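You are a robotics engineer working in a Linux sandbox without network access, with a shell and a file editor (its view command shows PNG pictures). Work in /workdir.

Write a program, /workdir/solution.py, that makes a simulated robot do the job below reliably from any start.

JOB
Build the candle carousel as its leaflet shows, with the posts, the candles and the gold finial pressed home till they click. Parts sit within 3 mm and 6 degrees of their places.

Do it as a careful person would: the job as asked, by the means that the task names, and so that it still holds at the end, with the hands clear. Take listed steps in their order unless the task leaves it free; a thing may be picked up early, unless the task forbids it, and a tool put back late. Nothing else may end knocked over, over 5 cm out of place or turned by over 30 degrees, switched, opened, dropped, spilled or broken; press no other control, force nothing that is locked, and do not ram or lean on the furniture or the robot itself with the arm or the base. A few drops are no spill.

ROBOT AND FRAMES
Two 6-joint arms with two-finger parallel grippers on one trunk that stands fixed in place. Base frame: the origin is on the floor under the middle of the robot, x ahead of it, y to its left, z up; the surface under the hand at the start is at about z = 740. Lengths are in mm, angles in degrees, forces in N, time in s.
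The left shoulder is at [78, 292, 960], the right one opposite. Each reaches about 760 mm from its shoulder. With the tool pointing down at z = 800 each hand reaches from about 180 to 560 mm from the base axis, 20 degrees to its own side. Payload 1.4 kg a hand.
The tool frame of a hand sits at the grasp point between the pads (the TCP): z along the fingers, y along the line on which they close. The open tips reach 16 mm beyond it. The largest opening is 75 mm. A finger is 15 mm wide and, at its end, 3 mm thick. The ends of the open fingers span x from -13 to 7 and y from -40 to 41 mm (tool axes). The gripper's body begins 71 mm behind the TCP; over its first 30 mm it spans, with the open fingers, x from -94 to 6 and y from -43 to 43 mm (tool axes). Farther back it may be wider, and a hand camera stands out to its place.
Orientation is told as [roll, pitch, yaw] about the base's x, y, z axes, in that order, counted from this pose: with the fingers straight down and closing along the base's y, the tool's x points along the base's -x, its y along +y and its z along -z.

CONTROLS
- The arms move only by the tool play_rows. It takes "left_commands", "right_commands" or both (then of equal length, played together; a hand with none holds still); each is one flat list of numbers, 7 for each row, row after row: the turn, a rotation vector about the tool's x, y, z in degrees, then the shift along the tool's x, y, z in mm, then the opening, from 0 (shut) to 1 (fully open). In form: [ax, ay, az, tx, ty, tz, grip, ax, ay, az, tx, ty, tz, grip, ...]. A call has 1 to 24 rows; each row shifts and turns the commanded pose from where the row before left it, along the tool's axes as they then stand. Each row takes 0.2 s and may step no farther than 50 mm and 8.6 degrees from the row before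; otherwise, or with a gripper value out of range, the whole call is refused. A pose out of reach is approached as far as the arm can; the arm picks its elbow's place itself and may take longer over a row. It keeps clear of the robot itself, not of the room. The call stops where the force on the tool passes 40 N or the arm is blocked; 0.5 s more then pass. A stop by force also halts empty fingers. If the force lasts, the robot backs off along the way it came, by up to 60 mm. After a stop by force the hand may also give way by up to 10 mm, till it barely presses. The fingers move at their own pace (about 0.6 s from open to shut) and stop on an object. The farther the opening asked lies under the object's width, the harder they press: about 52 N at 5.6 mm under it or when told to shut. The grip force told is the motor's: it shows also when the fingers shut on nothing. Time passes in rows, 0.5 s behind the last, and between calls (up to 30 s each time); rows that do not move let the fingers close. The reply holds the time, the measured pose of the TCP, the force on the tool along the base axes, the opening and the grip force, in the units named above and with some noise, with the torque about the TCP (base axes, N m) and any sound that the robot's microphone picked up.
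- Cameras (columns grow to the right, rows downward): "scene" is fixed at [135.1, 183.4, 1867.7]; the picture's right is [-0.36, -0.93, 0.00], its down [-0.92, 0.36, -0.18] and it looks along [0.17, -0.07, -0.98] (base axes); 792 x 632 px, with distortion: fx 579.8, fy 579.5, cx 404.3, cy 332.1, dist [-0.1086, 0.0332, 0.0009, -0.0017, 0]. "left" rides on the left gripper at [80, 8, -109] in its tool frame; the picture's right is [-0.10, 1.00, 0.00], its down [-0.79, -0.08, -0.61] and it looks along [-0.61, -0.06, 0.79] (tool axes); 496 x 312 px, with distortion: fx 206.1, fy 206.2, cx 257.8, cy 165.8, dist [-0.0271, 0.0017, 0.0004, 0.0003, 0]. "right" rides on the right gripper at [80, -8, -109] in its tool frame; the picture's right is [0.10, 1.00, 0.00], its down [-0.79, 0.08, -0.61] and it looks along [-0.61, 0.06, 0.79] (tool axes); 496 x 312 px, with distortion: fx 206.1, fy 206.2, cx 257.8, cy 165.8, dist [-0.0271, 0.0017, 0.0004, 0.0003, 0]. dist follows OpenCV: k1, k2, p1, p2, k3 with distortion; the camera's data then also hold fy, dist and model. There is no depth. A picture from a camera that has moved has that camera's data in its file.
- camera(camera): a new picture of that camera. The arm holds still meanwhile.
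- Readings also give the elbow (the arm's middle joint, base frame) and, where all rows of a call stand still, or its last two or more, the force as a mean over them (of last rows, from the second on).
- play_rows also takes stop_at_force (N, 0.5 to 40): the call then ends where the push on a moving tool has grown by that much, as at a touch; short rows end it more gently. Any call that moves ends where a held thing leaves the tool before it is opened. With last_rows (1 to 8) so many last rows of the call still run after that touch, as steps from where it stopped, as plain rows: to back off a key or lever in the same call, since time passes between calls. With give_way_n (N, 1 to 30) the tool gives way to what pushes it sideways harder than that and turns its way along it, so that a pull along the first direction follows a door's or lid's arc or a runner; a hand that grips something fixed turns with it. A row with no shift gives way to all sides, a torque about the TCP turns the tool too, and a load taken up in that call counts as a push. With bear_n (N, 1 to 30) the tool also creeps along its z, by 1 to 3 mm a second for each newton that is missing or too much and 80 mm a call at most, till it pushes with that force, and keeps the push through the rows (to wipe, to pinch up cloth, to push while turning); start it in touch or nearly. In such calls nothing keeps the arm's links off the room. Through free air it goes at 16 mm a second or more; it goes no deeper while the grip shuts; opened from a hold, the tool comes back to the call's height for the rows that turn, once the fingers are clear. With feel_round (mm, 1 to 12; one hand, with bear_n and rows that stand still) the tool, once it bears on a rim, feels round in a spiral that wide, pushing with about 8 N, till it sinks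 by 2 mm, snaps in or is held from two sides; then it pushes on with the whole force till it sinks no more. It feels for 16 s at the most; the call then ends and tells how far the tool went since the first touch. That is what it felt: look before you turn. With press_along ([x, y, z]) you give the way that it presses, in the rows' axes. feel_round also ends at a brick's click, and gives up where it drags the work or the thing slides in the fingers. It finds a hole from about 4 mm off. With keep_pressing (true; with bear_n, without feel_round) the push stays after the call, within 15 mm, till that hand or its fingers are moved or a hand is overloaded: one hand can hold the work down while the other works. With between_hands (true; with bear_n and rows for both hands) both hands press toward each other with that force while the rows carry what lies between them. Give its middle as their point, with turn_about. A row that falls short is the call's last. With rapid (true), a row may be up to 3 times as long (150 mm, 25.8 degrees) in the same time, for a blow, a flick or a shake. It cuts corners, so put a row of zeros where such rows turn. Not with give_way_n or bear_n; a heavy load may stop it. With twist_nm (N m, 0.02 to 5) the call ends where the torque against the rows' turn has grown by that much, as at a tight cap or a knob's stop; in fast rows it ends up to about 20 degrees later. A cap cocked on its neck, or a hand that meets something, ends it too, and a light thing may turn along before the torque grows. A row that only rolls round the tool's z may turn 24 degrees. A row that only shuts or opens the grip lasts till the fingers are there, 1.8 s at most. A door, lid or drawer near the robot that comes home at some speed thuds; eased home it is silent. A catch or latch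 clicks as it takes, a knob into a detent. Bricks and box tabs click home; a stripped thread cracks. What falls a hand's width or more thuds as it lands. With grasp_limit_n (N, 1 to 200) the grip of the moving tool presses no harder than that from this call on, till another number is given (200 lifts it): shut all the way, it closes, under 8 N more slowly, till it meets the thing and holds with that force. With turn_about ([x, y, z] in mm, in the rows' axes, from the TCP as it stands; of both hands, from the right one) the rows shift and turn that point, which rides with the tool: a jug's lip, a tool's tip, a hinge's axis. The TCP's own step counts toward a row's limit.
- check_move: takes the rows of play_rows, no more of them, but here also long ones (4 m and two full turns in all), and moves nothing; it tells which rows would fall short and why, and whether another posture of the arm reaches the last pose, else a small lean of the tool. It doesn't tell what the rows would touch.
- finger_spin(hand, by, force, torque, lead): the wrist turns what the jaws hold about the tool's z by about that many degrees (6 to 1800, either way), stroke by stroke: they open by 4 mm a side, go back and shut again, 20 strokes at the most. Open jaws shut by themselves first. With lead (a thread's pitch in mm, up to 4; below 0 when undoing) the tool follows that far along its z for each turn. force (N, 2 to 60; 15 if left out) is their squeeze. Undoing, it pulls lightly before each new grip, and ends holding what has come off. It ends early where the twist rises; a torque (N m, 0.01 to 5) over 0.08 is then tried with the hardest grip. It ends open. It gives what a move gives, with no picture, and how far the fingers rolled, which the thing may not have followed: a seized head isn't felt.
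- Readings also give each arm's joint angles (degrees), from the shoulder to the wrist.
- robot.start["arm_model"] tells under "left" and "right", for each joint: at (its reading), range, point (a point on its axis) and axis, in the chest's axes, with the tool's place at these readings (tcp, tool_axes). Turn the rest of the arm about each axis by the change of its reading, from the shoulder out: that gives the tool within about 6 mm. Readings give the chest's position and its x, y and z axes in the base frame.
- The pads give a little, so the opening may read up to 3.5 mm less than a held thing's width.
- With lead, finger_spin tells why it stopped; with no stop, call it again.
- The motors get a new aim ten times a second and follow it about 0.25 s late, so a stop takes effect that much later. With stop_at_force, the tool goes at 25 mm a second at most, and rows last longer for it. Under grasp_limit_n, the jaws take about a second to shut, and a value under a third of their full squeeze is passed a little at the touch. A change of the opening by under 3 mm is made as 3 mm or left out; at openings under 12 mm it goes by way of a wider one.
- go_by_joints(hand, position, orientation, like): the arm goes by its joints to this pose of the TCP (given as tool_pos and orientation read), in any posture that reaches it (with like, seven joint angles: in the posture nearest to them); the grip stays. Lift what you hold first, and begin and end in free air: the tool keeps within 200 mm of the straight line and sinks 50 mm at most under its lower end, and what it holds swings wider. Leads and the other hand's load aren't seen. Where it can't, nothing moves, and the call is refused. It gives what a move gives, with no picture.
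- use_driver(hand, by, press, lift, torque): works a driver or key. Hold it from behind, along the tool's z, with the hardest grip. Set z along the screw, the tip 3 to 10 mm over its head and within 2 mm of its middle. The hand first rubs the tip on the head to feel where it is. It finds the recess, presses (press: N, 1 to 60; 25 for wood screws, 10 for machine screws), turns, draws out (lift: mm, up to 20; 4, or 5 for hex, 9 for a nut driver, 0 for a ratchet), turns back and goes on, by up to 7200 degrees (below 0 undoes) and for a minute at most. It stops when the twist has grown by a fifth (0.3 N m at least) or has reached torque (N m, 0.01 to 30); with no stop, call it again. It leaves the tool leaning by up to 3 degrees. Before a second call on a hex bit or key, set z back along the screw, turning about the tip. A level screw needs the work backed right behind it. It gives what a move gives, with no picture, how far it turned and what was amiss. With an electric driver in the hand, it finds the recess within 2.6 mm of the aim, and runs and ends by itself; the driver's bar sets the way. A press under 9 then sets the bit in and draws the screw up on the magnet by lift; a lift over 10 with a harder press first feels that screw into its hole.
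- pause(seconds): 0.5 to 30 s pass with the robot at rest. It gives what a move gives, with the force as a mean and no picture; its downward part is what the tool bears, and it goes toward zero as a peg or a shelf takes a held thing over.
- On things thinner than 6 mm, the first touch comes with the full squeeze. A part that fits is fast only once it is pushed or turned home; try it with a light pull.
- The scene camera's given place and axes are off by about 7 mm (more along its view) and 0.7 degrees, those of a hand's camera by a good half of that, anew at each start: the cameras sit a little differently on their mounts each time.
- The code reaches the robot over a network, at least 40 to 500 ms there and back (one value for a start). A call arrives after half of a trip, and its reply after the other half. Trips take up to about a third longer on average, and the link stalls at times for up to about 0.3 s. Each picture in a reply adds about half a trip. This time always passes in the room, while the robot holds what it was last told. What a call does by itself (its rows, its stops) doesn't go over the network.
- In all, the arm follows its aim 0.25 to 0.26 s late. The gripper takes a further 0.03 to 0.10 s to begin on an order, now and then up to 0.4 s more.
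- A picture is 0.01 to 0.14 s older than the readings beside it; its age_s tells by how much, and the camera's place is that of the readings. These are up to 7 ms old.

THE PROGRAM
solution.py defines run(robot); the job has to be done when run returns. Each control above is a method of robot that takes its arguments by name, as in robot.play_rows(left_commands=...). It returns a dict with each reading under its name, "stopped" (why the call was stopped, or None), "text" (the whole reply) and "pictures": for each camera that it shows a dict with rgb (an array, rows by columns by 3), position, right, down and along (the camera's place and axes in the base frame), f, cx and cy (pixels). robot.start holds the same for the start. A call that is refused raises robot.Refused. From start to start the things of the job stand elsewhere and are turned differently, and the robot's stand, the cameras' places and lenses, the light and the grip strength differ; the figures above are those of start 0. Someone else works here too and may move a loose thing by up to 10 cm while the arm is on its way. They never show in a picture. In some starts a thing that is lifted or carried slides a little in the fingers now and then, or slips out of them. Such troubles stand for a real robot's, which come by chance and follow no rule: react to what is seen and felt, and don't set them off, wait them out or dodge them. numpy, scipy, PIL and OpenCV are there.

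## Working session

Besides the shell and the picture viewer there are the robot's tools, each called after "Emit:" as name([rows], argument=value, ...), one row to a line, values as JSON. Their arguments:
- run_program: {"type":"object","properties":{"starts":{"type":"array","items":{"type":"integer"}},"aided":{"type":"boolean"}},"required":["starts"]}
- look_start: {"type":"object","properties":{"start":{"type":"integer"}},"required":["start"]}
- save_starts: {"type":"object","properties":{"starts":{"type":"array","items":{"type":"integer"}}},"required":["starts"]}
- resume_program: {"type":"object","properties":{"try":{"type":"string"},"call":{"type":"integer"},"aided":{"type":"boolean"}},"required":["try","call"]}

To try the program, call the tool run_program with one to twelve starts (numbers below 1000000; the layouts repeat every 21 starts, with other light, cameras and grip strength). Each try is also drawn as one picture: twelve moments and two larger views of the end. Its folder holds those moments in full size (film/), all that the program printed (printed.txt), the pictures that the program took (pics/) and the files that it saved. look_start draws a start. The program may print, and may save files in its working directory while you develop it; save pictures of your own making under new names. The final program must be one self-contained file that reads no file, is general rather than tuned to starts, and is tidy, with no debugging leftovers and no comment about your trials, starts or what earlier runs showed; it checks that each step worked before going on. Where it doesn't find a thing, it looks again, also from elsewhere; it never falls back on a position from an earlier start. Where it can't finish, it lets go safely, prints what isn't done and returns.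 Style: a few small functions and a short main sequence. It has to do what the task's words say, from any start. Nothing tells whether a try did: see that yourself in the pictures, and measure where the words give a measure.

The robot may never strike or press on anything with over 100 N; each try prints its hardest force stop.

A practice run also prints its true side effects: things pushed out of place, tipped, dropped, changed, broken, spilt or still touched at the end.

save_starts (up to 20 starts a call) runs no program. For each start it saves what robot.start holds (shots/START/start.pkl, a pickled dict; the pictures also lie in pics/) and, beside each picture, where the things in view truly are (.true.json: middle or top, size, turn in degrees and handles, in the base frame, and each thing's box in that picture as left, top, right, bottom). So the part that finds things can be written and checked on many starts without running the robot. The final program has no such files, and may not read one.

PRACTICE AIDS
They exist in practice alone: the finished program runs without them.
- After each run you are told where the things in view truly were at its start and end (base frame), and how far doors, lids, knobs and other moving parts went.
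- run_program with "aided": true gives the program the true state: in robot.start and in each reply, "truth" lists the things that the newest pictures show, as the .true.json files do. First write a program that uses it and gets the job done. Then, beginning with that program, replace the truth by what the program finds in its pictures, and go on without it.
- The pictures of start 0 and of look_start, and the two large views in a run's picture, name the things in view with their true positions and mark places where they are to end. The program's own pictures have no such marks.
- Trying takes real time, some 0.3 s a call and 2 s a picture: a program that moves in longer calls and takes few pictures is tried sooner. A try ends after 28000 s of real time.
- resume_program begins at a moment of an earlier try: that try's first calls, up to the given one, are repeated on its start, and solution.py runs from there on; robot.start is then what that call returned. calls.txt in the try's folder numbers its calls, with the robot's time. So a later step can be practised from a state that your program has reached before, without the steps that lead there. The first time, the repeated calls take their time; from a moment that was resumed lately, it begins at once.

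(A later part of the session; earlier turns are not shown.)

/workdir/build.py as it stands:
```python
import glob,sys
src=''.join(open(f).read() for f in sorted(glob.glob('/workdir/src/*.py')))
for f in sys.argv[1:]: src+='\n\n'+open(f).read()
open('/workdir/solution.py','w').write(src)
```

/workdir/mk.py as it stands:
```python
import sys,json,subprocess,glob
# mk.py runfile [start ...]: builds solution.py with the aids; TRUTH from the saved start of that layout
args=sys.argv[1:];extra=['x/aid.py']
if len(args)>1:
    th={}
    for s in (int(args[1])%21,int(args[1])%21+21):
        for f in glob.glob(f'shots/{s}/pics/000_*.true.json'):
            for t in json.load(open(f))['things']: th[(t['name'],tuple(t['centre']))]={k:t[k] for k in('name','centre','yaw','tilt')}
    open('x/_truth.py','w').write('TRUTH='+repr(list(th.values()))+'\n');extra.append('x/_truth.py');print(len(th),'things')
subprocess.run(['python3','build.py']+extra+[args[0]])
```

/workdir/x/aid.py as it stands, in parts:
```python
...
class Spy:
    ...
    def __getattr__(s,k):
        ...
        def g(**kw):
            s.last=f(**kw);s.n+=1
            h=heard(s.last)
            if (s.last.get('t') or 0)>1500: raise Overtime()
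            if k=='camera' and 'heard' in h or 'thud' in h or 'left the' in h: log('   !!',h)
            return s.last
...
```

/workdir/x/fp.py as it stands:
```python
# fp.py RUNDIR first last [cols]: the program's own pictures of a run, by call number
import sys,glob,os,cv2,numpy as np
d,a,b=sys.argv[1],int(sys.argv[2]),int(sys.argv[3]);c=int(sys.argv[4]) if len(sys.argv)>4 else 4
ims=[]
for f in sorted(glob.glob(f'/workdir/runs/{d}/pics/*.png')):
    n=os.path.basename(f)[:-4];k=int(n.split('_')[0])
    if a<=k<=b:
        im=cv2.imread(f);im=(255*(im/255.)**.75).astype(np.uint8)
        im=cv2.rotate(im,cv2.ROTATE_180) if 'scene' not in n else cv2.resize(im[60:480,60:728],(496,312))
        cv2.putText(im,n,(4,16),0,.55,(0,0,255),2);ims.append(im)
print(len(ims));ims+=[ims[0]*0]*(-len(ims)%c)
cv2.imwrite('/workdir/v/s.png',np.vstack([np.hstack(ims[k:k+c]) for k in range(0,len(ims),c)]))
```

View /workdir/v/s.png

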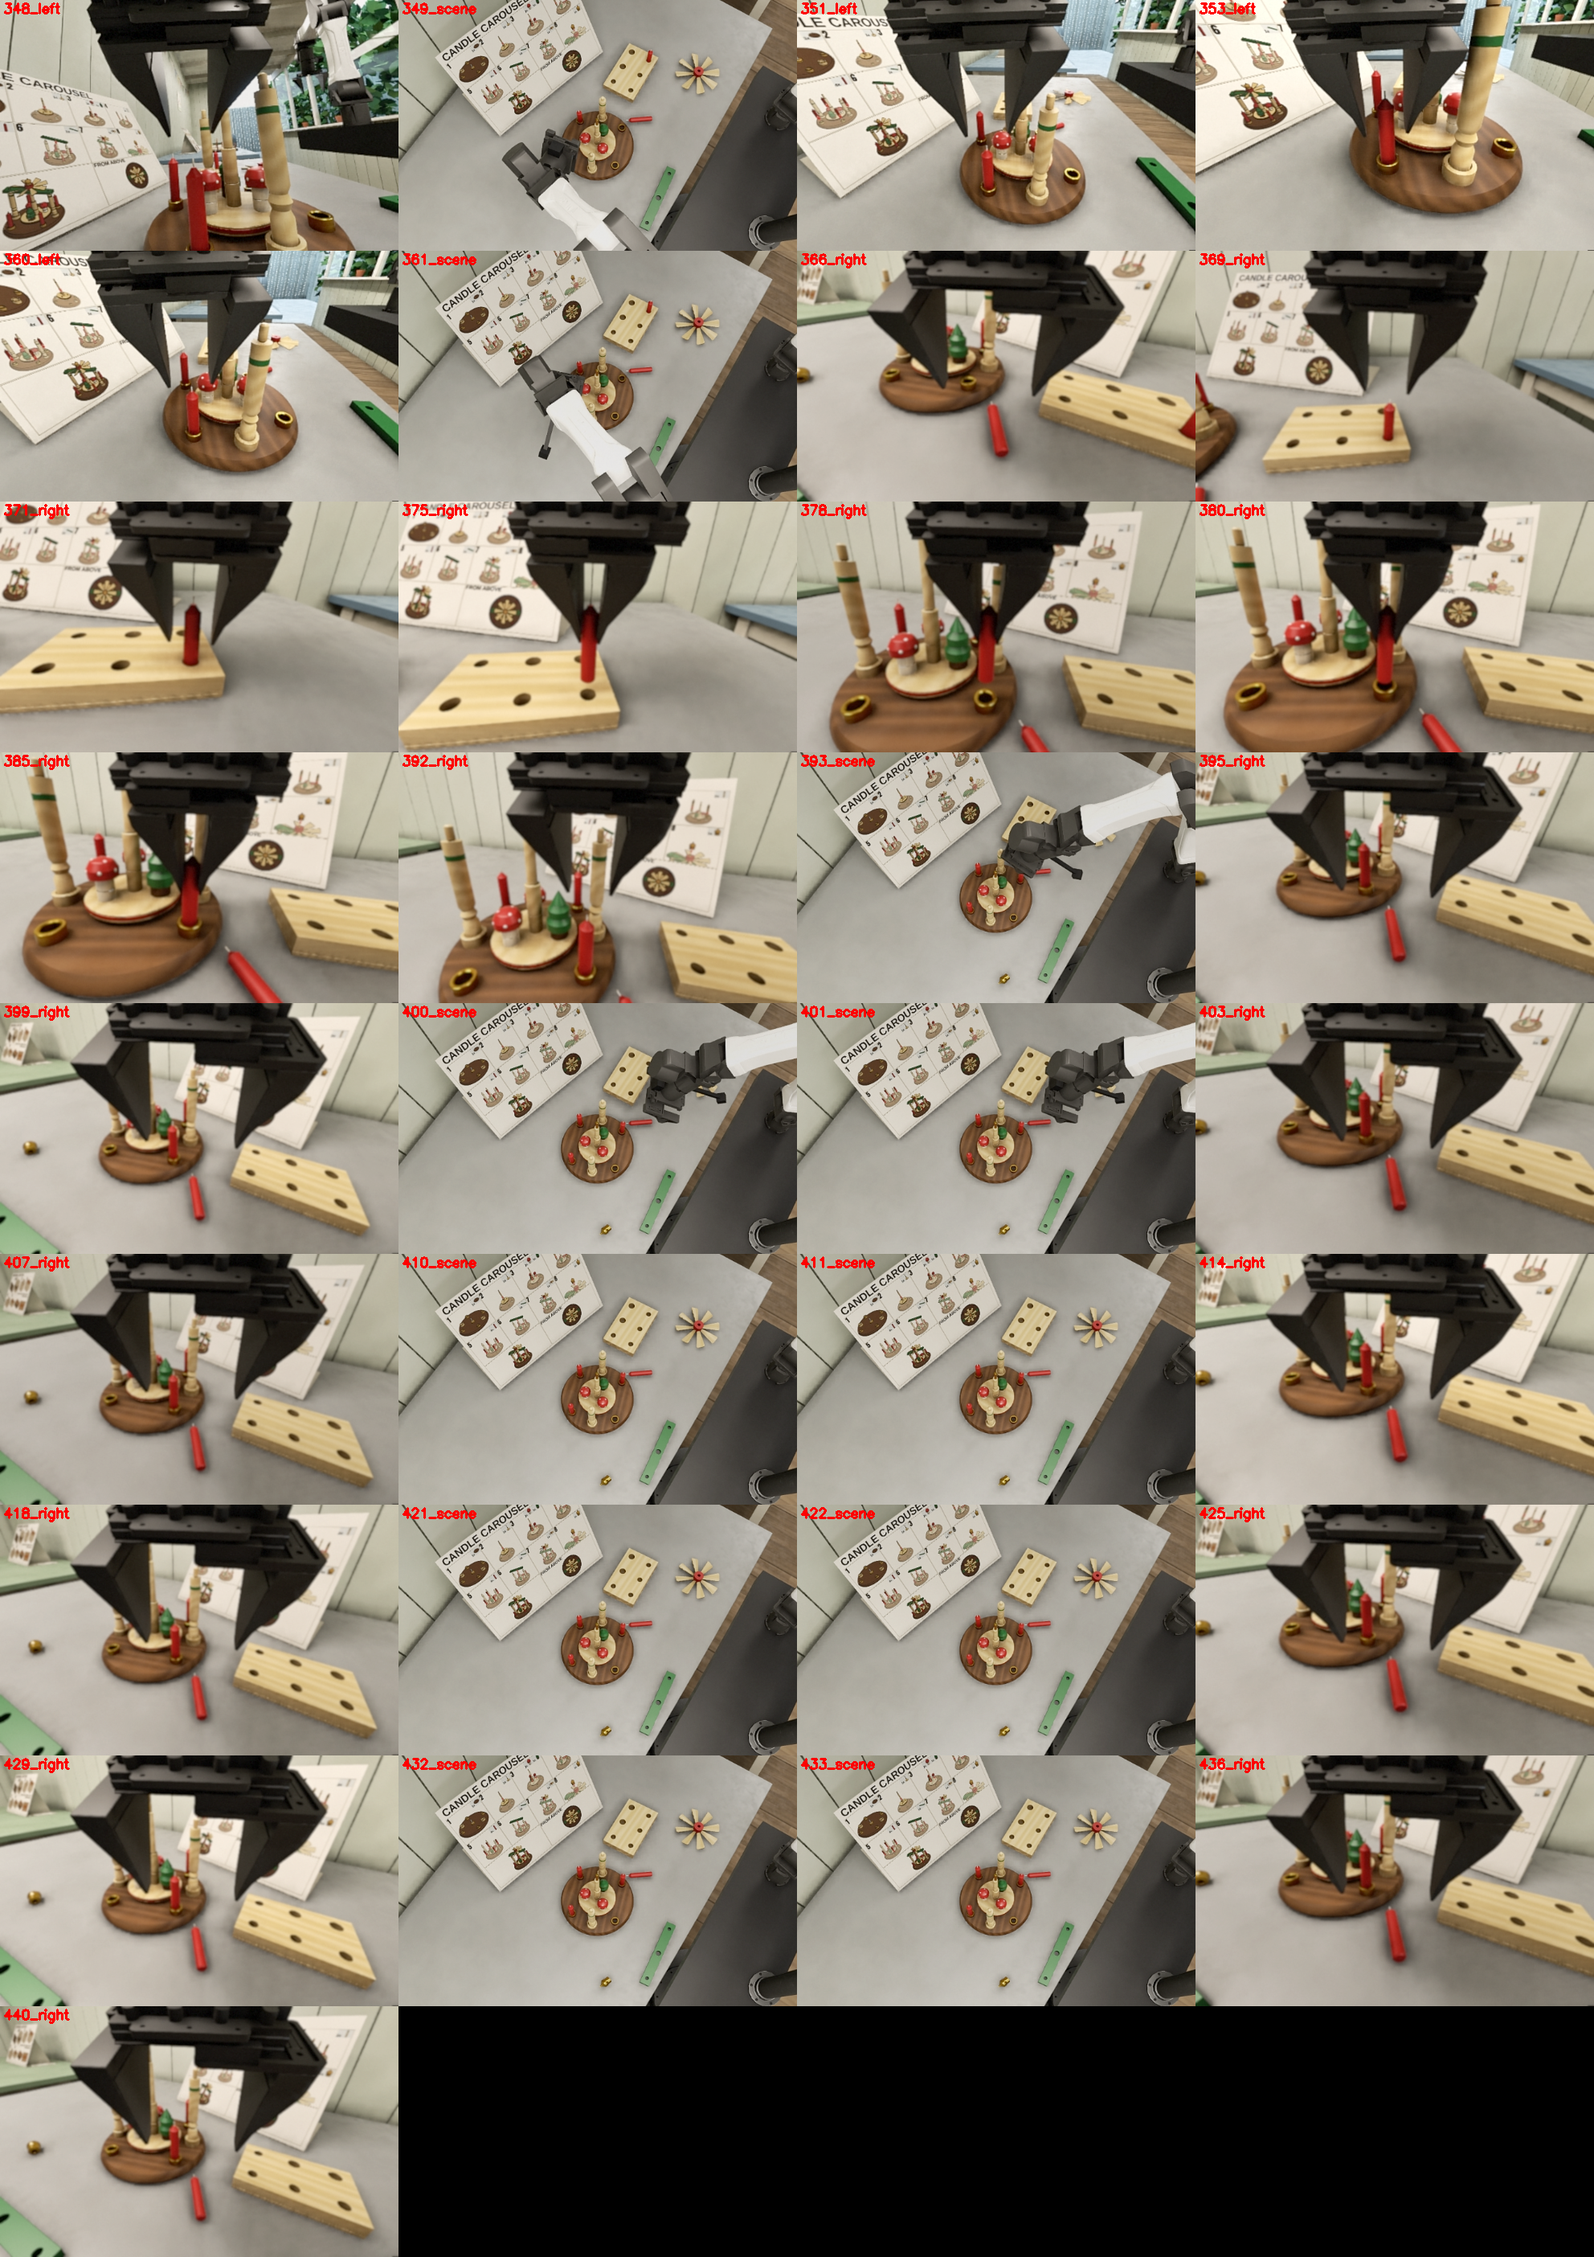

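```bash
cd /workdir && python3 x/fp.py 028_start110 270 344 5; python3 -c "
import cv2;im=cv2.imread('/workdir/v/s.png');cv2.imwrite('/workdir/v/s.png',cv2.resize(im,None,fx=.7,fy=.7,interpolation=cv2.INTER_AREA))"
```

```text
23
```

View /workdir/v/s.png

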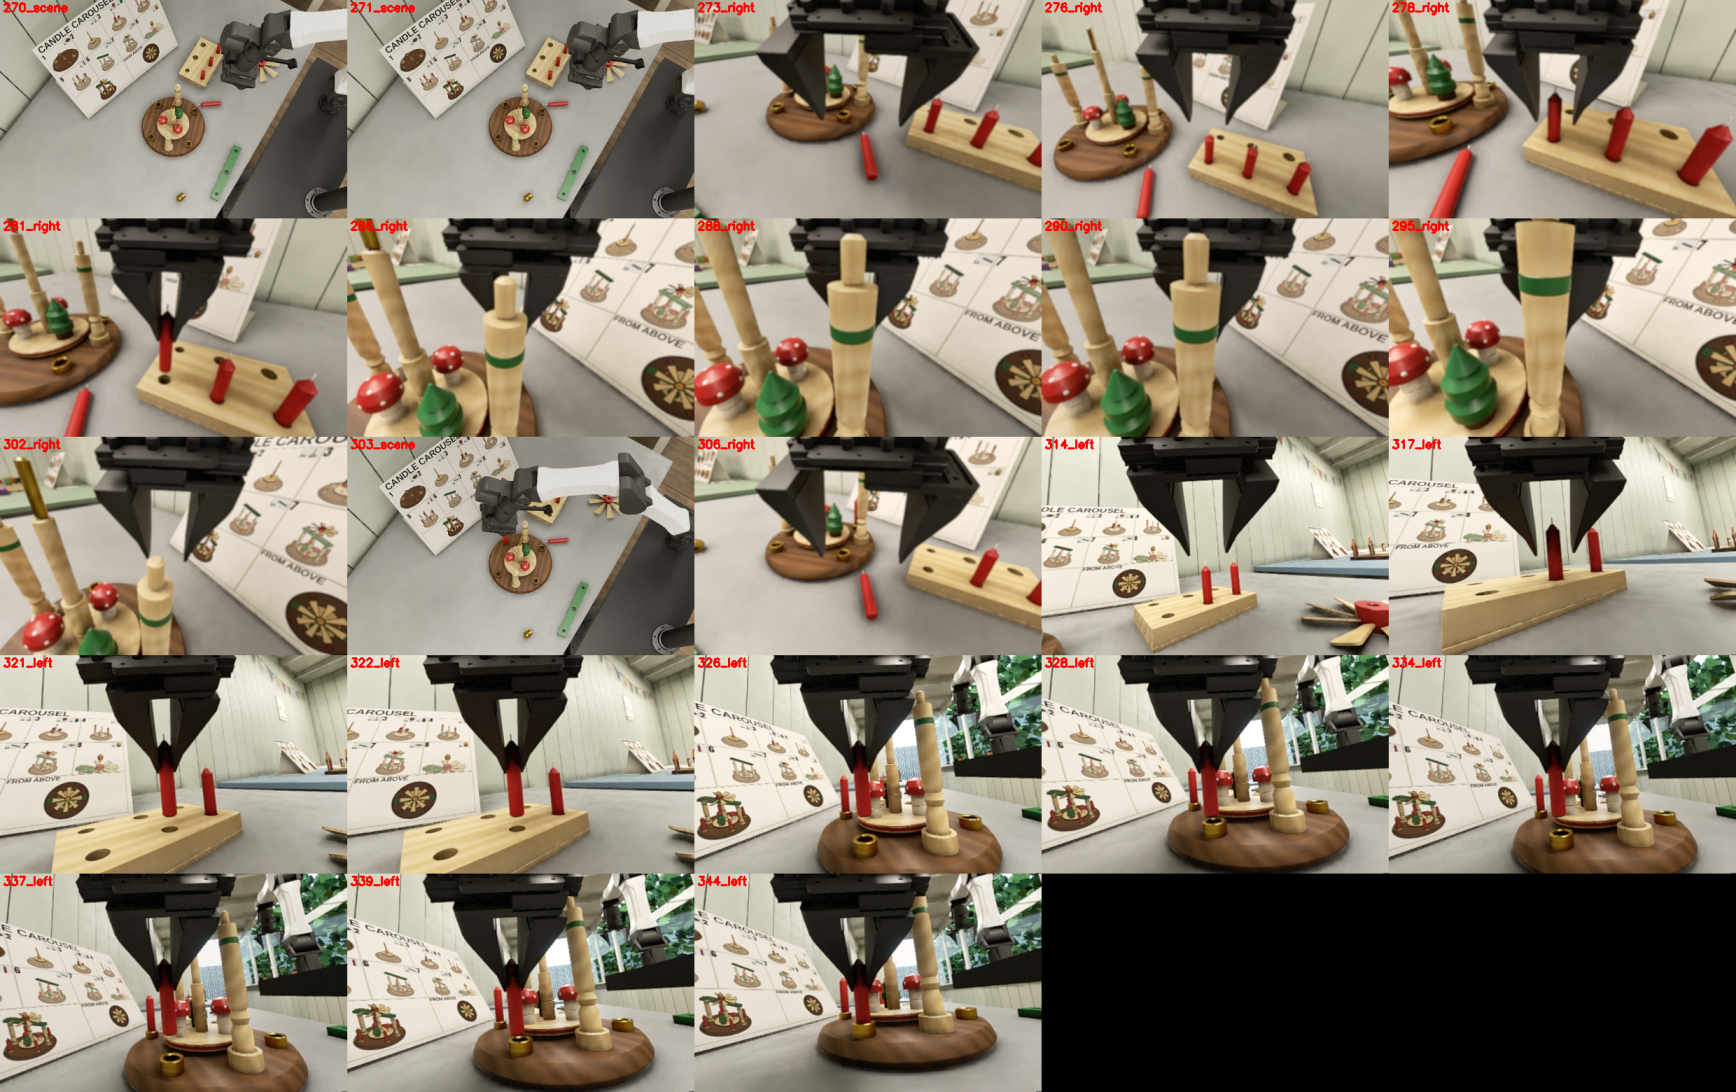

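```bash
cd /workdir && cat >> x/fp.py <<'E'
im=cv2.imread('/workdir/v/s.png');k=float(os.environ.get('K',.7));cv2.imwrite('/workdir/v/s.png',cv2.resize(im,None,fx=k,fy=k,interpolation=cv2.INTER_AREA))
E
python3 x/fp.py 028_start110 228 269 5; cp v/s.png v/s1.png; python3 x/fp.py 028_start100 330 440 6 ; cp v/s.png v/s2.png
```

```text
14
32
```

View /workdir/v/s1.png

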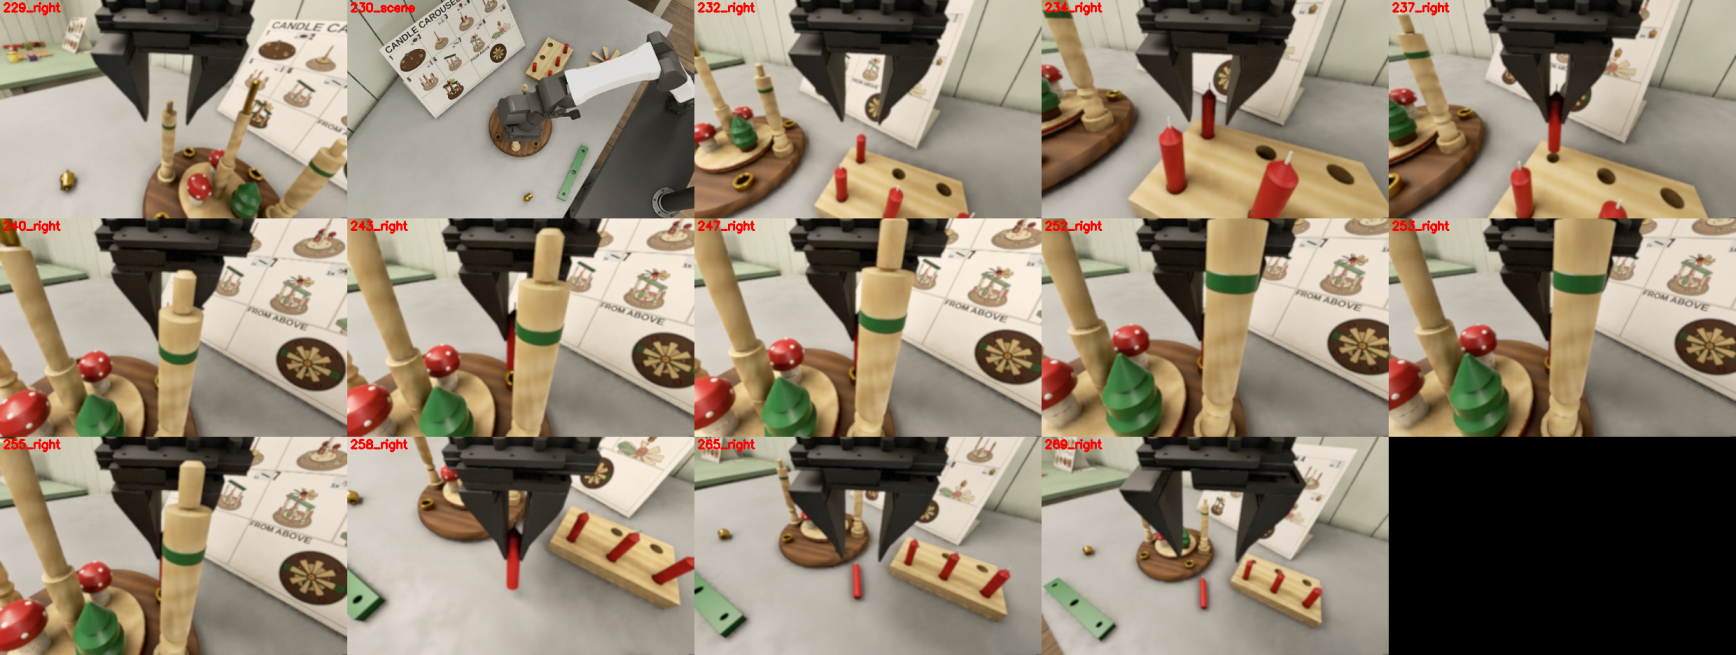

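View /workdir/v/s2.png

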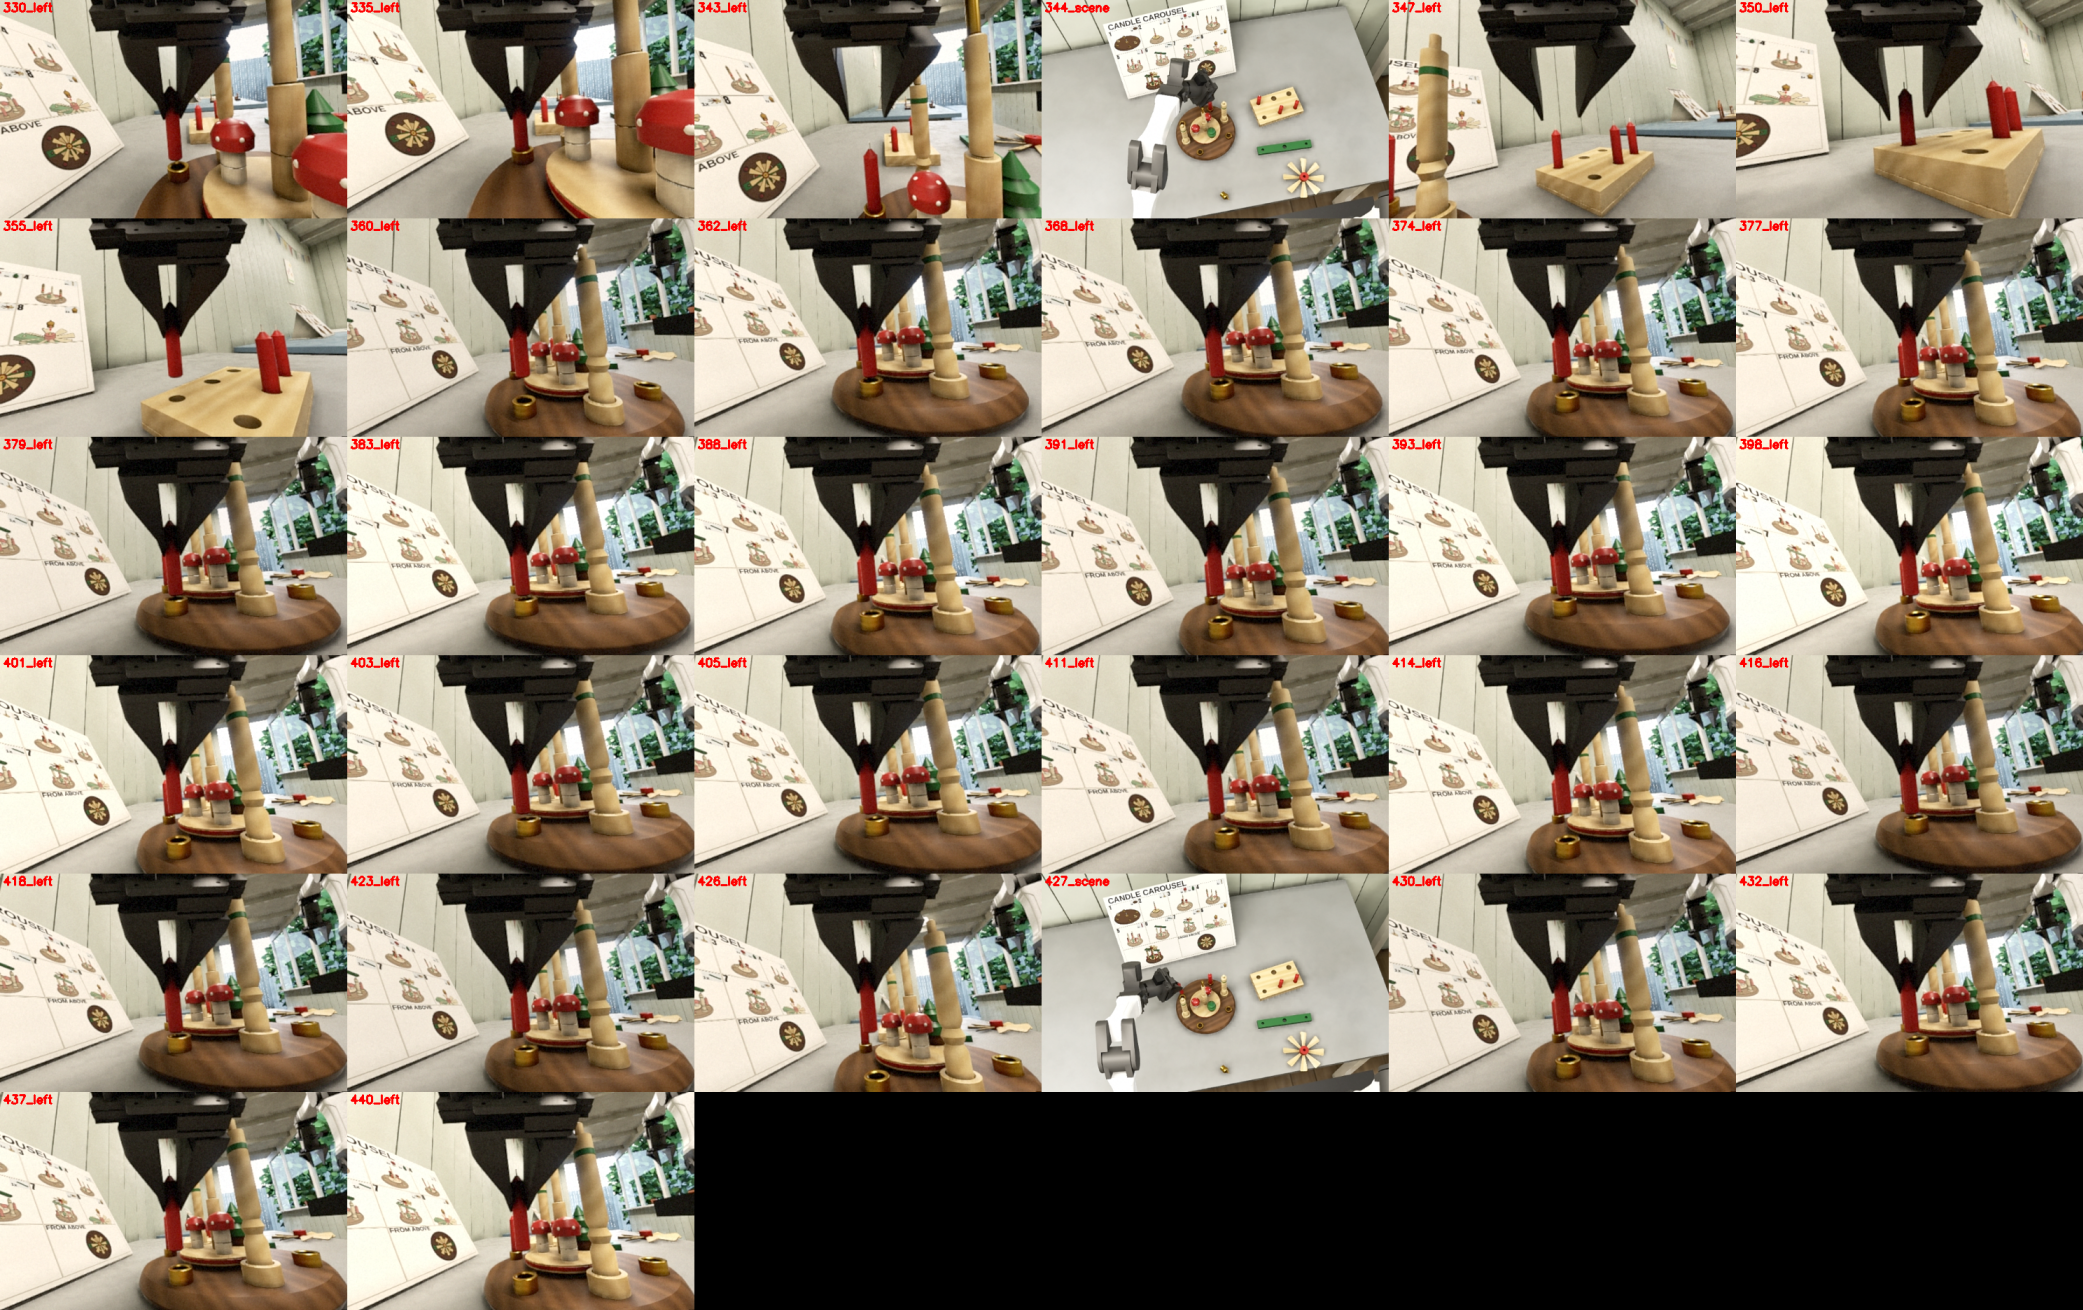

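```bash
cd /workdir
cat src/d_vision.py src/e_fit.py src/g_world.py
```

```text
# ---------------------------------------------------------------- pictures

def ramp(x, low, high):
    return np.clip((x - low) / (high - low), 0, 1)


def stated_pose(data):
    left, _, right = np.linalg.svd(np.array([data["right"], data["down"], data["along"]]).T)
    return pose(data["position"], left @ right)


class Picture:
    """A picture, balanced on the grey table, with a map for each paint of how well the pixels match it.

    tints holds the table's colour in this camera's earlier pictures."""

    def __init__(self, data, tints):
        self.focal = np.array([data["f"], data.get("fy", data["f"])])
        self.centre = np.array([data["cx"], data["cy"]]) - 0.5
        self.lens = np.array(data.get("dist", np.zeros(5)), float)
        self.stated = stated_pose(data)
        self.size = np.array(data["rgb"].shape[1::-1])
        rgb = data["rgb"].astype(np.float32)
        grey = self.table_grey(rgb)
        tints.append(grey / grey[1])
        self.rgb = rgb / np.float32(grey[1] * np.median(tints, axis=0))
        self.light = self.rgb ** 2
        hue, sat, val = cv2.split(cv2.cvtColor(self.rgb, cv2.COLOR_RGB2HSV))
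        hue = (hue + 60) % 360 - 60
        yellow = ramp(hue, 27, 32) * ramp(hue, 68, 55) * ramp(val, 0.05, 0.16)
        self.paints = np.array([
            ramp(hue, -22, -12) * ramp(hue, 20, 12) * ramp(sat, 0.3, 0.55) * ramp(val, 0.05, 0.18),
            ramp(hue, 60, 90) * ramp(hue, 175, 155) * ramp(sat, 0.12, 0.28) * ramp(val * sat, 0.02, 0.06),
            ramp(hue, 10, 18) * ramp(hue, 35, 30) * ramp(sat, 0.2, 0.42) * ramp(val, 1.15, 0.95) * ramp(val, 0.04, 0.1),
            yellow * ramp(sat + 0.25 * np.minimum(val, 1), 0.35, 0.5) * ramp(sat + 0.4 * val, 1.2, 1.05),
            yellow * ramp(sat + 0.4 * val, 0.7, 0.98),
            ramp(val, 0.5, 0.25) * ramp(val * sat, 0.16, 0.07),
            ramp(val, 1.0, 0.0),
            ramp(sat, 0.3, 0.15) * ramp(val, 0.3, 0.55),
        ], np.float32)
        self.dark = ramp(val, 0.45, 0.18)

    def table_grey(self, rgb):
        spots = np.mgrid[200:660:10, -500:600:10, TABLE:TABLE + 1].reshape(3, -1).T
        spots = carry(inv(self.stated), spots)
        pixels = self.project(spots[spots[:, 2] > 30])
        pixels = pixels[self.inside(pixels)].astype(int)
        for colours in (rgb[pixels[:, 1], pixels[:, 0]], rgb.reshape(-1, 3)[::7]):
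            grey = colours[(colours.max(1) > 85) & (np.ptp(colours, axis=1) < 0.24 * colours.max(1))]
            if len(grey) > 60:
                return np.median(grey, axis=0)
        return np.float32([170, 170, 170])

    def project(self, points):
        """Pixels of points that are given in the camera's frame."""
        x, y = (points[:, :2] / np.maximum(points[:, 2:], 1)).T
        k1, k2, p1, p2, _ = self.lens
        r = np.minimum(x * x + y * y, 4)
        scale = 1 + k1 * r + k2 * r * r
        return np.c_[x * scale + 2 * p1 * x * y + p2 * (r + 2 * x * x),
                     y * scale + 2 * p2 * x * y + p1 * (r + 2 * y * y)] * self.focal + self.centre

    def rays(self, pixels):
        flat = (np.array(pixels, float).reshape(-1, 1, 2) - self.centre) / self.focal
        flat = cv2.undistortPoints(flat, np.eye(3), self.lens).reshape(-1, 2)
        return unit(np.c_[flat, np.ones(len(flat))])

    def inside(self, pixels, margin=1):
        return ((pixels >= margin) & (pixels <= self.size - 1 - margin)).all(-1)


def look_up(image, pixels, how=cv2.INTER_LINEAR):
    pixels = pixels.astype(np.float32)
    return cv2.remap(image, pixels[..., 0], pixels[..., 1], how, borderMode=cv2.BORDER_REPLICATE)


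def first_hit(bodies, rays):
    """Distance, paint and normal of what rays from the camera meet among (shape, pose in the camera)."""
    far, paint, normal = np.full(len(rays), np.inf), np.full(len(rays), -1), np.zeros((len(rays), 3))
    for shape, T in bodies:
        middle = carry(T, shape.middle)
        near = np.flatnonzero(middle @ middle - np.maximum(rays @ middle, 0) ** 2 < shape.radius ** 2)
        if len(near):
            t, p, n = shape.cast(inv(T)[:3, 3], rays[near] @ T[:3, :3])
            hit = t < far[near]
            far[near[hit]], paint[near[hit]], normal[near[hit]] = t[hit], p[hit], n[hit] @ T[:3, :3].T
    return far, paint, normal


class Outline:
    """The edges that a shape at pose T in the camera should show among the other bodies."""

    def __init__(self, picture, shape, T, others=(), up=None, spacing=2.5):
        step = spacing * np.linalg.norm(carry(T, shape.middle)) / picture.focal[0]
        points, tangents, inward = shape.borders(inv(T)[:3, 3], step)
        seen = carry(T, points)
        keep = picture.inside(picture.project(seen), 3) & (seen[:, 2] > 15)
        points, seen = points[keep], seen[keep]
        tangents, inward = tangents[keep] @ T[:3, :3].T, inward[keep] @ T[:3, :3].T
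        rays, distance = unit(seen), np.linalg.norm(seen, axis=1)
        out = unit(np.cross(rays, tangents))
        out *= -np.sign((out * inward).sum(1, keepdims=True)) / picture.focal[0]
        far, paint, normal = first_hit([(shape, T)], unit(rays - 0.1 * out))
        _, beyond, beyond_normal = first_hit([(shape, T), *others], unit(rays + 0.1 * out))
        shade = (beyond_normal - normal) @ (T[:3, 2] if up is None else up)
        mirrored = (paint == BRASS) & (beyond == RED)
        keep = (abs(far - distance) < 3) & (paint != PLAIN) & ((beyond != paint) | (shade > 0.7)) & ~mirrored
        for side in (-1.5, 2.5):
            keep &= first_hit(others, unit(rays + side * out))[0] > distance - 1
        self.points, self.shaded = points[keep], (beyond == paint)[keep]
        self.paint = np.where(self.shaded, HOLE, paint[keep])
        self.pixels, self.dim = picture.project(seen[keep]), 0.7 * (np.linalg.norm(carry(T, shape.middle)) < 230)
        along = unit(picture.project((seen + 0.1 * tangents)[keep]) - self.pixels)
        across = np.c_[along[:, 1], -along[:, 0]]
        self.normals = across * np.sign((across * (picture.project((seen + distance[:, None] * out)[keep])
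                                                   - self.pixels)).sum(1, keepdims=True))

    def contrast(self, picture, pixels, reach):
        """How much better the picture matches each edge's paint just inside these pixels than outside;
        and how well it matches on both sides."""
        step, both = np.zeros((2, *pixels.shape[:2]), np.float32)
        for paint in np.unique(self.paint):
            ours = self.paint == paint
            sides = [pixels[ours] + way * reach * self.normals[ours, None] for way in (-1, 1)]
            image = -2.7 * picture.rgb[..., 1] if paint == HOLE else picture.paints[paint]
            inner, outer = (look_up(image, side) for side in sides)
            step[ours], both[ours] = inner - outer, np.clip(np.minimum(inner, outer), 0, 1)
            if paint in (RED, GREEN, PINE, BRASS):
                deeper = sides[0] - 0.6 * self.normals[ours, None]
                shadow = look_up(picture.dark, deeper) - np.maximum(outer, look_up(picture.dark, sides[1]))
                step[ours] += self.dim * np.maximum(shadow, 0)
        return np.clip(1.5 * step, -1, 1), both

    def candidates(self, picture, reach, count=4):
        """For each edge point the likeliest edges along its normal: offsets in pixels, and qualities."""
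        offsets = np.arange(-reach - 1.5, reach + 1.6, 0.25)
        lines = self.pixels[:, None] + offsets[:, None] * self.normals[:, None]
        aside = np.c_[self.normals[:, 1], -self.normals[:, 0]][:, None]
        colours = sum(look_up(picture.light, lines + k * aside, cv2.INTER_CUBIC) for k in (-0.7, 0, 0.7)) / 3
        slope = 4 * np.linalg.norm(gaussian_filter1d(colours, 1.5, axis=1, order=1), axis=2)
        before, here, after = slope[:, :-2], slope[:, 1:-1], slope[:, 2:]
        level = np.sqrt(np.maximum(colours[:, 1:-1].max(2), 1e-3))
        step, both = self.contrast(picture, lines[:, 1:-1], 1.3)
        quality = ((here > before) & (here >= after)) * ramp(here / (level * (0.5 + 1.5 * level)), 0.035, 0.15) \
            * np.maximum(step, 0.3 * both)
        exact = offsets[1:-1] + 0.125 * (before - after) / np.minimum(before - 2 * here + after, -1e-9)
        best = np.argsort(-quality, axis=1)[:, :count]
        quality = np.take_along_axis(quality, best, 1)
        return np.where(quality > 0, np.take_along_axis(exact, best, 1), 0), quality

    def rates(self, picture, T):
        """Pixels that each edge point moves along its normal per unit of nudge to T."""
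        arms = self.points @ T[:3, :3].T
        seen = arms + T[:3, 3]
        shift = np.array([((picture.project(seen + 0.1 * axis) - picture.project(seen)) * self.normals).sum(1) * 10
                          for axis in np.eye(3)]).T
        return np.c_[shift, np.cross(arms, shift)]


# ---------------------------------------------------------------- fitting a shape to a picture

# An edge's scatter and the bias of a whole outline, in pixels; and how many edge points count as independent.
EDGE_NOISE, EDGE_BIAS, EDGE_COUNT = 0.45, 0.2, 60


def slide_to_match(picture, outline, T, spread):
    """T, changed within its spread so that the whole outline matches the picture best; and how well it does."""
    arm = outline.points.mean(0) @ T[:3, :3].T
    here = picture.project((T[:3, 3] + arm)[None])[0]
    moves = np.array([picture.project((T[:3, 3] + arm + v[:3] + np.cross(v[3:], arm))[None])[0] - here
                      for v in np.eye(6) * 1e-3]).T * 1e3
    in_picture = moves @ spread @ moves.T + np.eye(2) * 0.5
    reach = np.minimum(3.5 * np.sqrt(np.diag(in_picture)), 70).astype(int)
    stride = 1 if reach.prod() < 400 else 2
    shifts = np.mgrid[-reach[0]:reach[0] + 1:stride, -reach[1]:reach[1] + 1:stride].reshape(2, -1).T
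    cost = (shifts @ np.linalg.inv(in_picture) * shifts).sum(1)
    shifts, cost = shifts[cost < 14], cost[cost < 14]
    match = outline.contrast(picture, outline.pixels[:, None] + shifts, 2.0)[0].mean(0)
    best = shifts[np.argmax(match - 0.008 * cost)]
    return nudged(T, spread @ moves.T @ np.linalg.solve(in_picture, best) * (reach.max() > 3)), match.max()


def fit_outline(picture, shape, expected, spread, others=(), up=None):
    """Fits a shape that is expected at a pose in the camera, with this covariance, to the picture's edges.

    Gives None if too little is in view; else the pose, the edges' information matrix and gradient at that
    pose, and the share of the expected edges that was found."""
    outline = Outline(picture, shape, expected, others, up, 4.0)
    if len(outline.points) < 8:
        return None
    T = slide_to_match(picture, outline, expected, spread)[0]
    prior = np.linalg.inv(spread + np.diag([1e-3] * 3 + [1e-7] * 3))
    rates = outline.rates(picture, expected)
    doubt = np.sqrt(np.percentile((rates @ spread * rates).sum(1), 80))
    for reach, widths in ((9, (4, 3, 2.2)), (5, (2.2, 1.6, 1.2)), (3, (1.2, 0.9, 0.7)), (2, (0.6, 0.5, 0.45))):
        if widths[0] > max(2 * doubt, 1.3):
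            continue
        outline = Outline(picture, shape, T, others, up)
        if len(outline.points) < 12:
            return None
        offsets, quality = outline.candidates(picture, reach)
        rates = np.c_[outline.rates(picture, T), ~outline.shaded]
        off, step = np.r_[gap(expected, T), 0], np.zeros(7)
        stiffness = np.diag([0.0] * 6 + [1 / EDGE_BIAS ** 2])
        stiffness[:6, :6] = prior
        for width in np.repeat(widths, 2):
            belief = quality * np.exp(-0.5 * ((offsets - (rates @ step)[:, None]) / width) ** 2)
            belief /= belief.sum(1, keepdims=True) + 0.25
            weight = 1 / (max(width, EDGE_NOISE) ** 2 * (1 + belief.sum() / EDGE_COUNT))
            information = weight * (rates.T * belief.sum(1)) @ rates
            pull = weight * rates.T @ (belief * offsets).sum(1)
            step = np.linalg.solve(information + stiffness, pull - stiffness @ off)
        T = nudged(T, step[:6])
    pull -= information[:, :6] @ step[:6]
    share = information[:6, 6] / (information[6, 6] + stiffness[6, 6])
    telling = 1 - 0.8 * outline.contrast(picture, outline.pixels[:, None], 2.0)[1][:, 0]
    found = (belief.sum(1) > 0.4) @ telling / telling.sum()
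    return T, information[:6, :6] - np.outer(share, information[6, :6]), pull[:6] - share * pull[6], found


# ---------------------------------------------------------------- what is known of the world

def doubts(shift, tilt=0.0, spin=0.0):
    """Standard deviations of a nudge: shift in mm (one or three), tilt and spin in degrees."""
    return np.r_[np.ones(3) * shift, np.array([tilt, tilt, spin]) * DEG]


# The shares of its outline at which a thing counts as found, and as glimpsed.
FOUND, GLIMPSED = 0.45, 0.3
SCENE_DOUBT = doubts(8, 0.7, 0.7)
PLAY = np.array([0.08, 0.06, 0.07, 0.08, 0.06, 0.1]) * DEG


def kind(name):
    return name.split()[0]


class World:
    """A Kalman filter over the poses of parts and cameras and the errors of the arms.

    Every frame has a parent, an anchor pose in it and a nudge to that pose, which is part of the state."""

    def __init__(self, start):
        self.state, self.covariance = np.zeros(0), np.zeros((0, 0))
        self.rows, self.parent, self.anchor = {}, {}, {}
        self.joints, self.hands, self.stated_mount, self.handled = {}, {}, {}, set()
        self.tints = {camera: [] for camera in start["pictures"]}
        for camera, data in start["pictures"].items():
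            Picture(data, self.tints[camera])
        self.put("scene camera", None, stated_pose(start["pictures"]["scene"]), SCENE_DOUBT)
        for side in SIDES:
            model = start["arm_model"][side]
            tool = pose(model["tcp"] + 960 * UP, turn(turn_of(np.array(model["tool_axes"]).T @ DOWNWARD)) @ DOWNWARD)
            self.stated_mount[side] = inv(tool) @ stated_pose(start["pictures"][side])
            self.put(side + " shoulder", None, pose(SHOULDERS[side] - 8 * UP, ry(-0.8 * DEG)), doubts([18, 12, 6], 0.5))
            self.reset(side + " offsets", np.array([1, 1, 1, 4, 3.5, 3.5]) * DEG)
            self.reset(side + " sag", np.array([0, 0.5, 0.5, 0.8, 0, 0]) * DEG)
            self.reset(side + " play", PLAY)
            self.put(side, side + " shoulder", np.eye(4), doubts(1.5, 0.2, 0.2))
            self.put(side + " camera", side, self.stated_mount[side], doubts(3.5, 0.4, 0.4))
            self.joints[side] = inverse(tool_reading(start, side))
            self.hands[side] = hand_shape(side, start[side + "_opening"])

    def reset(self, name, deviations):
        if name not in self.rows:
            self.rows[name] = np.arange(6) + len(self.state)
            self.state, self.covariance = np.pad(self.state, (0, 6)), np.pad(self.covariance, (0, 6))
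        rows = self.rows[name]
        self.state[rows] = self.covariance[rows] = self.covariance[:, rows] = 0
        self.covariance[rows, rows] = deviations ** 2

    def loosen(self, name, deviations, pivot=np.zeros(3), axes=np.eye(3)):
        """Doubts a pose more, along some axes; the thing is taken to turn about the pivot, given from its origin."""
        spread = np.kron(np.eye(2), axes) * deviations
        spread[:3, 3:] = np.cross(pivot, spread[3:, 3:].T).T
        self.covariance[np.ix_(self.rows[name], self.rows[name])] += spread @ spread.T

    def put(self, name, parent, local, deviations):
        self.parent[name], self.anchor[name] = parent, local
        self.reset(name, deviations)

    def arm_moved(self, side, joints):
        """Takes new joint angles; the farther the arm went, the less is known of the play in its joints."""
        kept = np.exp(-np.abs(joints - self.joints[side]).max() / (6 * DEG))
        rows = self.rows[side + " play"]
        self.state[rows] *= kept
        self.covariance[rows] *= kept
        self.covariance[:, rows] *= kept
        self.loosen(side + " play", PLAY * np.sqrt(1 - kept ** 2))
        self.joints[side] = joints

    def bend(self, side, q, state):
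        part = [state[self.rows[side + name]] for name in (" offsets", " play", " sag")]
        return part[0] + part[1] + part[2] * leverage(q)

    def pose(self, name, state=None):
        if name is None:
            return np.eye(4)
        state = self.state if state is None else state
        local = nudged(self.anchor[name], state[self.rows[name]])
        if name in SIDES:
            local = forward(self.joints[name] + self.bend(name, self.joints[name], state)) @ local
        return self.pose(self.parent[name], state) @ local

    def relative(self, frame, name, state=None):
        return inv(self.pose(frame, state)) @ self.pose(name, state)

    def solve(self, side, T):
        """Joint readings at which the tool truly has pose T."""
        flange = inv(self.pose(side + " shoulder")) @ T @ inv(nudged(self.anchor[side], self.state[self.rows[side]]))
        q = inverse(flange)
        return q - self.bend(side, q, self.state)

    def tool_at(self, side, q):
        """The tool's true pose at these joint readings."""
        return self.pose(side + " shoulder") @ forward(q + self.bend(side, q, self.state)) \
            @ nudged(self.anchor[side], self.state[self.rows[side]])

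    def chain(self, name):
        if name is None:
            return []
        errors = [name + part for part in (" offsets", " play", " sag")] if name in SIDES else []
        return [name] + errors + self.chain(self.parent[name])

    def sensitivity(self, frame, name, state, about):
        """The nudge from the pose `about` to the pose of name in frame, and its derivative by the state."""
        now = gap(about, self.relative(frame, name, state))
        slope = np.zeros((6, len(state)))
        for block in set(self.chain(frame)) ^ set(self.chain(name)):
            for row in self.rows[block]:
                if self.covariance[row, row] > 0:
                    moved = state.copy()
                    moved[row] += 1e-4
                    slope[:, row] = (gap(about, self.relative(frame, name, moved)) - now) * 1e4
        return now, slope

    def spread(self, frame, name):
        slope = self.sensitivity(frame, name, self.state, self.relative(frame, name))[1]
        return slope @ self.covariance @ slope.T

    def learn(self, frame, name, measured, information, pull):
        """Takes in a measurement of the pose of name in frame."""
        state = self.state
        for _ in range(3):
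            off, slope = self.sensitivity(frame, name, state, measured)
            shared = self.covariance @ slope.T
            gain = shared @ np.linalg.inv(np.eye(6) + information @ slope @ shared)
            before, state = state, self.state + gain @ (pull - information @ (off + slope @ (self.state - state)))
            if np.abs(slope[3:] @ (state - before)).max() < 0.3 * DEG:
                break
        self.state = state
        self.covariance -= gain @ information @ shared.T
        self.covariance = (self.covariance + self.covariance.T) / 2

    def things(self):
        return [name for name in self.parent if kind(name) in SHAPES]

    def shape(self, name):
        return self.hands[name] if name in SIDES else SHAPES[kind(name)]

    def children(self, parent):
        return [name for name in self.things() if self.parent[name] == parent]

    def occupied(self, parent, place):
        return any(np.linalg.norm(self.anchor[name][:3, 3] - place) < 8 for name in self.children(parent))

    def forget(self, name):
        for child in self.children(name):
            self.forget(child)
        del self.parent[name]

    def bodies(self, camera, *but):
        """The shapes of the arms and of all things but some, with their poses in a camera."""
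        eye = inv(self.pose(camera))
        bodies = [(self.shape(name), self.pose(name)) for name in self.things() + list(SIDES) if name not in but]
        for side in SIDES if camera == "scene camera" else ():
            capsules = links(self.joints[side], self.pose(side), side)
            bodies += [rod(*capsule) for capsule in (*capsules, (capsules[2][1], SHOULDERS[side], 48))]
        return [(shape, eye @ T) for shape, T in bodies]

    def riders(self, name):
        return [other for other in self.things() if name in self.chain(other)[1:]]

    def fit(self, picture, camera, name):
        """Fits a thing's outline to a picture, near where it is believed to be."""
        return fit_outline(picture, self.shape(name), self.relative(camera, name), self.spread(camera, name),
                           self.bodies(camera, name), self.pose(camera)[2, :3])

    def allow_slip(self, name):
        """Doubts a thing's pose by as much as it may have slid since it was last seen."""
        parent = self.parent[name]
        if parent in SIDES:
            up, across = unit(self.pose(parent)[2, :3] * [1, 0, 1]), np.array([0, 1, 0])
            self.loosen(name, np.r_[1.2, 0.3, 4, np.array([1, 6, 1]) * DEG],
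                        -self.anchor[name][:3, 3], np.c_[np.cross(across, up), across, up])
        elif parent is None:
            self.loosen(name, doubts([3, 3, 0], 0, 3))
        elif name in ("turntable", "fan"):
            self.loosen(name, doubts(0.15, 0.8, 3))

    def follow_slide(self, picture, camera, name):
        """Follows a long part that has slid far down through the fingers, which its straight sides would hide."""
        anchor, firm, scores = self.anchor[name], self.covariance.copy(), {}
        self.allow_slip(name)
        for slide in range(0, 49, 12):
            self.anchor[name] = anchor @ pose(-slide * UP)
            fit = self.fit(picture, camera, name)
            scores[slide] = (fit[3] if fit else 0) - 0.08 * bool(slide)
        slide = max(scores, key=lambda slide: scores[slide] * (slide == 0 or scores[slide] > FOUND))
        if slide: log('   SLID', name, slide, scores)  #D
        self.anchor[name] = anchor @ pose(-slide * UP)
        if not slide:
            self.covariance = firm

    def observe(self, picture, camera, name):
        """Learns from a thing in a picture. Gives the share of its outline that was found, None if out of view.

        The thing is taken to have slid only if the picture clearly says so."""
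        firm, spread = self.covariance.copy(), self.spread(camera, name)
        unmoved = self.parent[name] in SIDES and self.fit(picture, camera, name)
        self.allow_slip(name)
        fit = self.fit(picture, camera, name)
        if unmoved and (not fit or fit[3] < unmoved[3] + 0.06):
            fit, self.covariance = unmoved, firm
        if fit and fit[3] >= FOUND:
            off = gap(fit[0], self.relative(camera, name))
            if evidence(off, self.spread(camera, name), *fit[1:3]) < evidence(off, spread, *fit[1:3]) + 2.5:
                self.covariance = firm
            self.learn(camera, name, *fit[:3])
        else:
            self.covariance = firm
        return fit and fit[3]


def evidence(off, spread, information, pull):
    """How well a measurement agrees with a belief that lies off from it by so much, as a logarithm."""
    blend, slope = np.eye(6) + spread @ information, pull - information @ off
    return (pull + slope) @ off / 2 + (slope @ np.linalg.solve(blend, spread @ slope) - np.linalg.slogdet(blend)[1]) / 2
```

```bash
cd /workdir && sed -i 's/>1500: raise/>2000: raise/' x/aid.py && python3 mk.py x/r6.py && tail -12 solution.py
```

```text
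    LOG.append(dict(tag=tag,side=side,pic=r['pictures'][side],truth=r.get('truth'),t=r.get('t'),call=S.robot.n,tints=list(W.tints[side]),cam=W.pose(cam),poses={n:W.pose(n) for n in W.things()+list(SIDES)},parents=dict(W.parent),opening={s:W.hands[s].extent[:4,1].max()*-2 for s in SIDES},**k))


class Overtime(BaseException): pass
def run(robot):
    try:
        spy=Spy(robot);spy.Refused=robot.Refused
        builder=Builder(spy);builder.build();log('BUILT',spy.last.get('t'));builder.review();builder.build();builder.clear_hands();print('OPEN',[n for s in builder.open_steps() for n in s[0]])
    except Overtime: print('OVERTIME')
    except Exception:
        import traceback;traceback.print_exc(file=sys.stdout)
    finally: dump()
```

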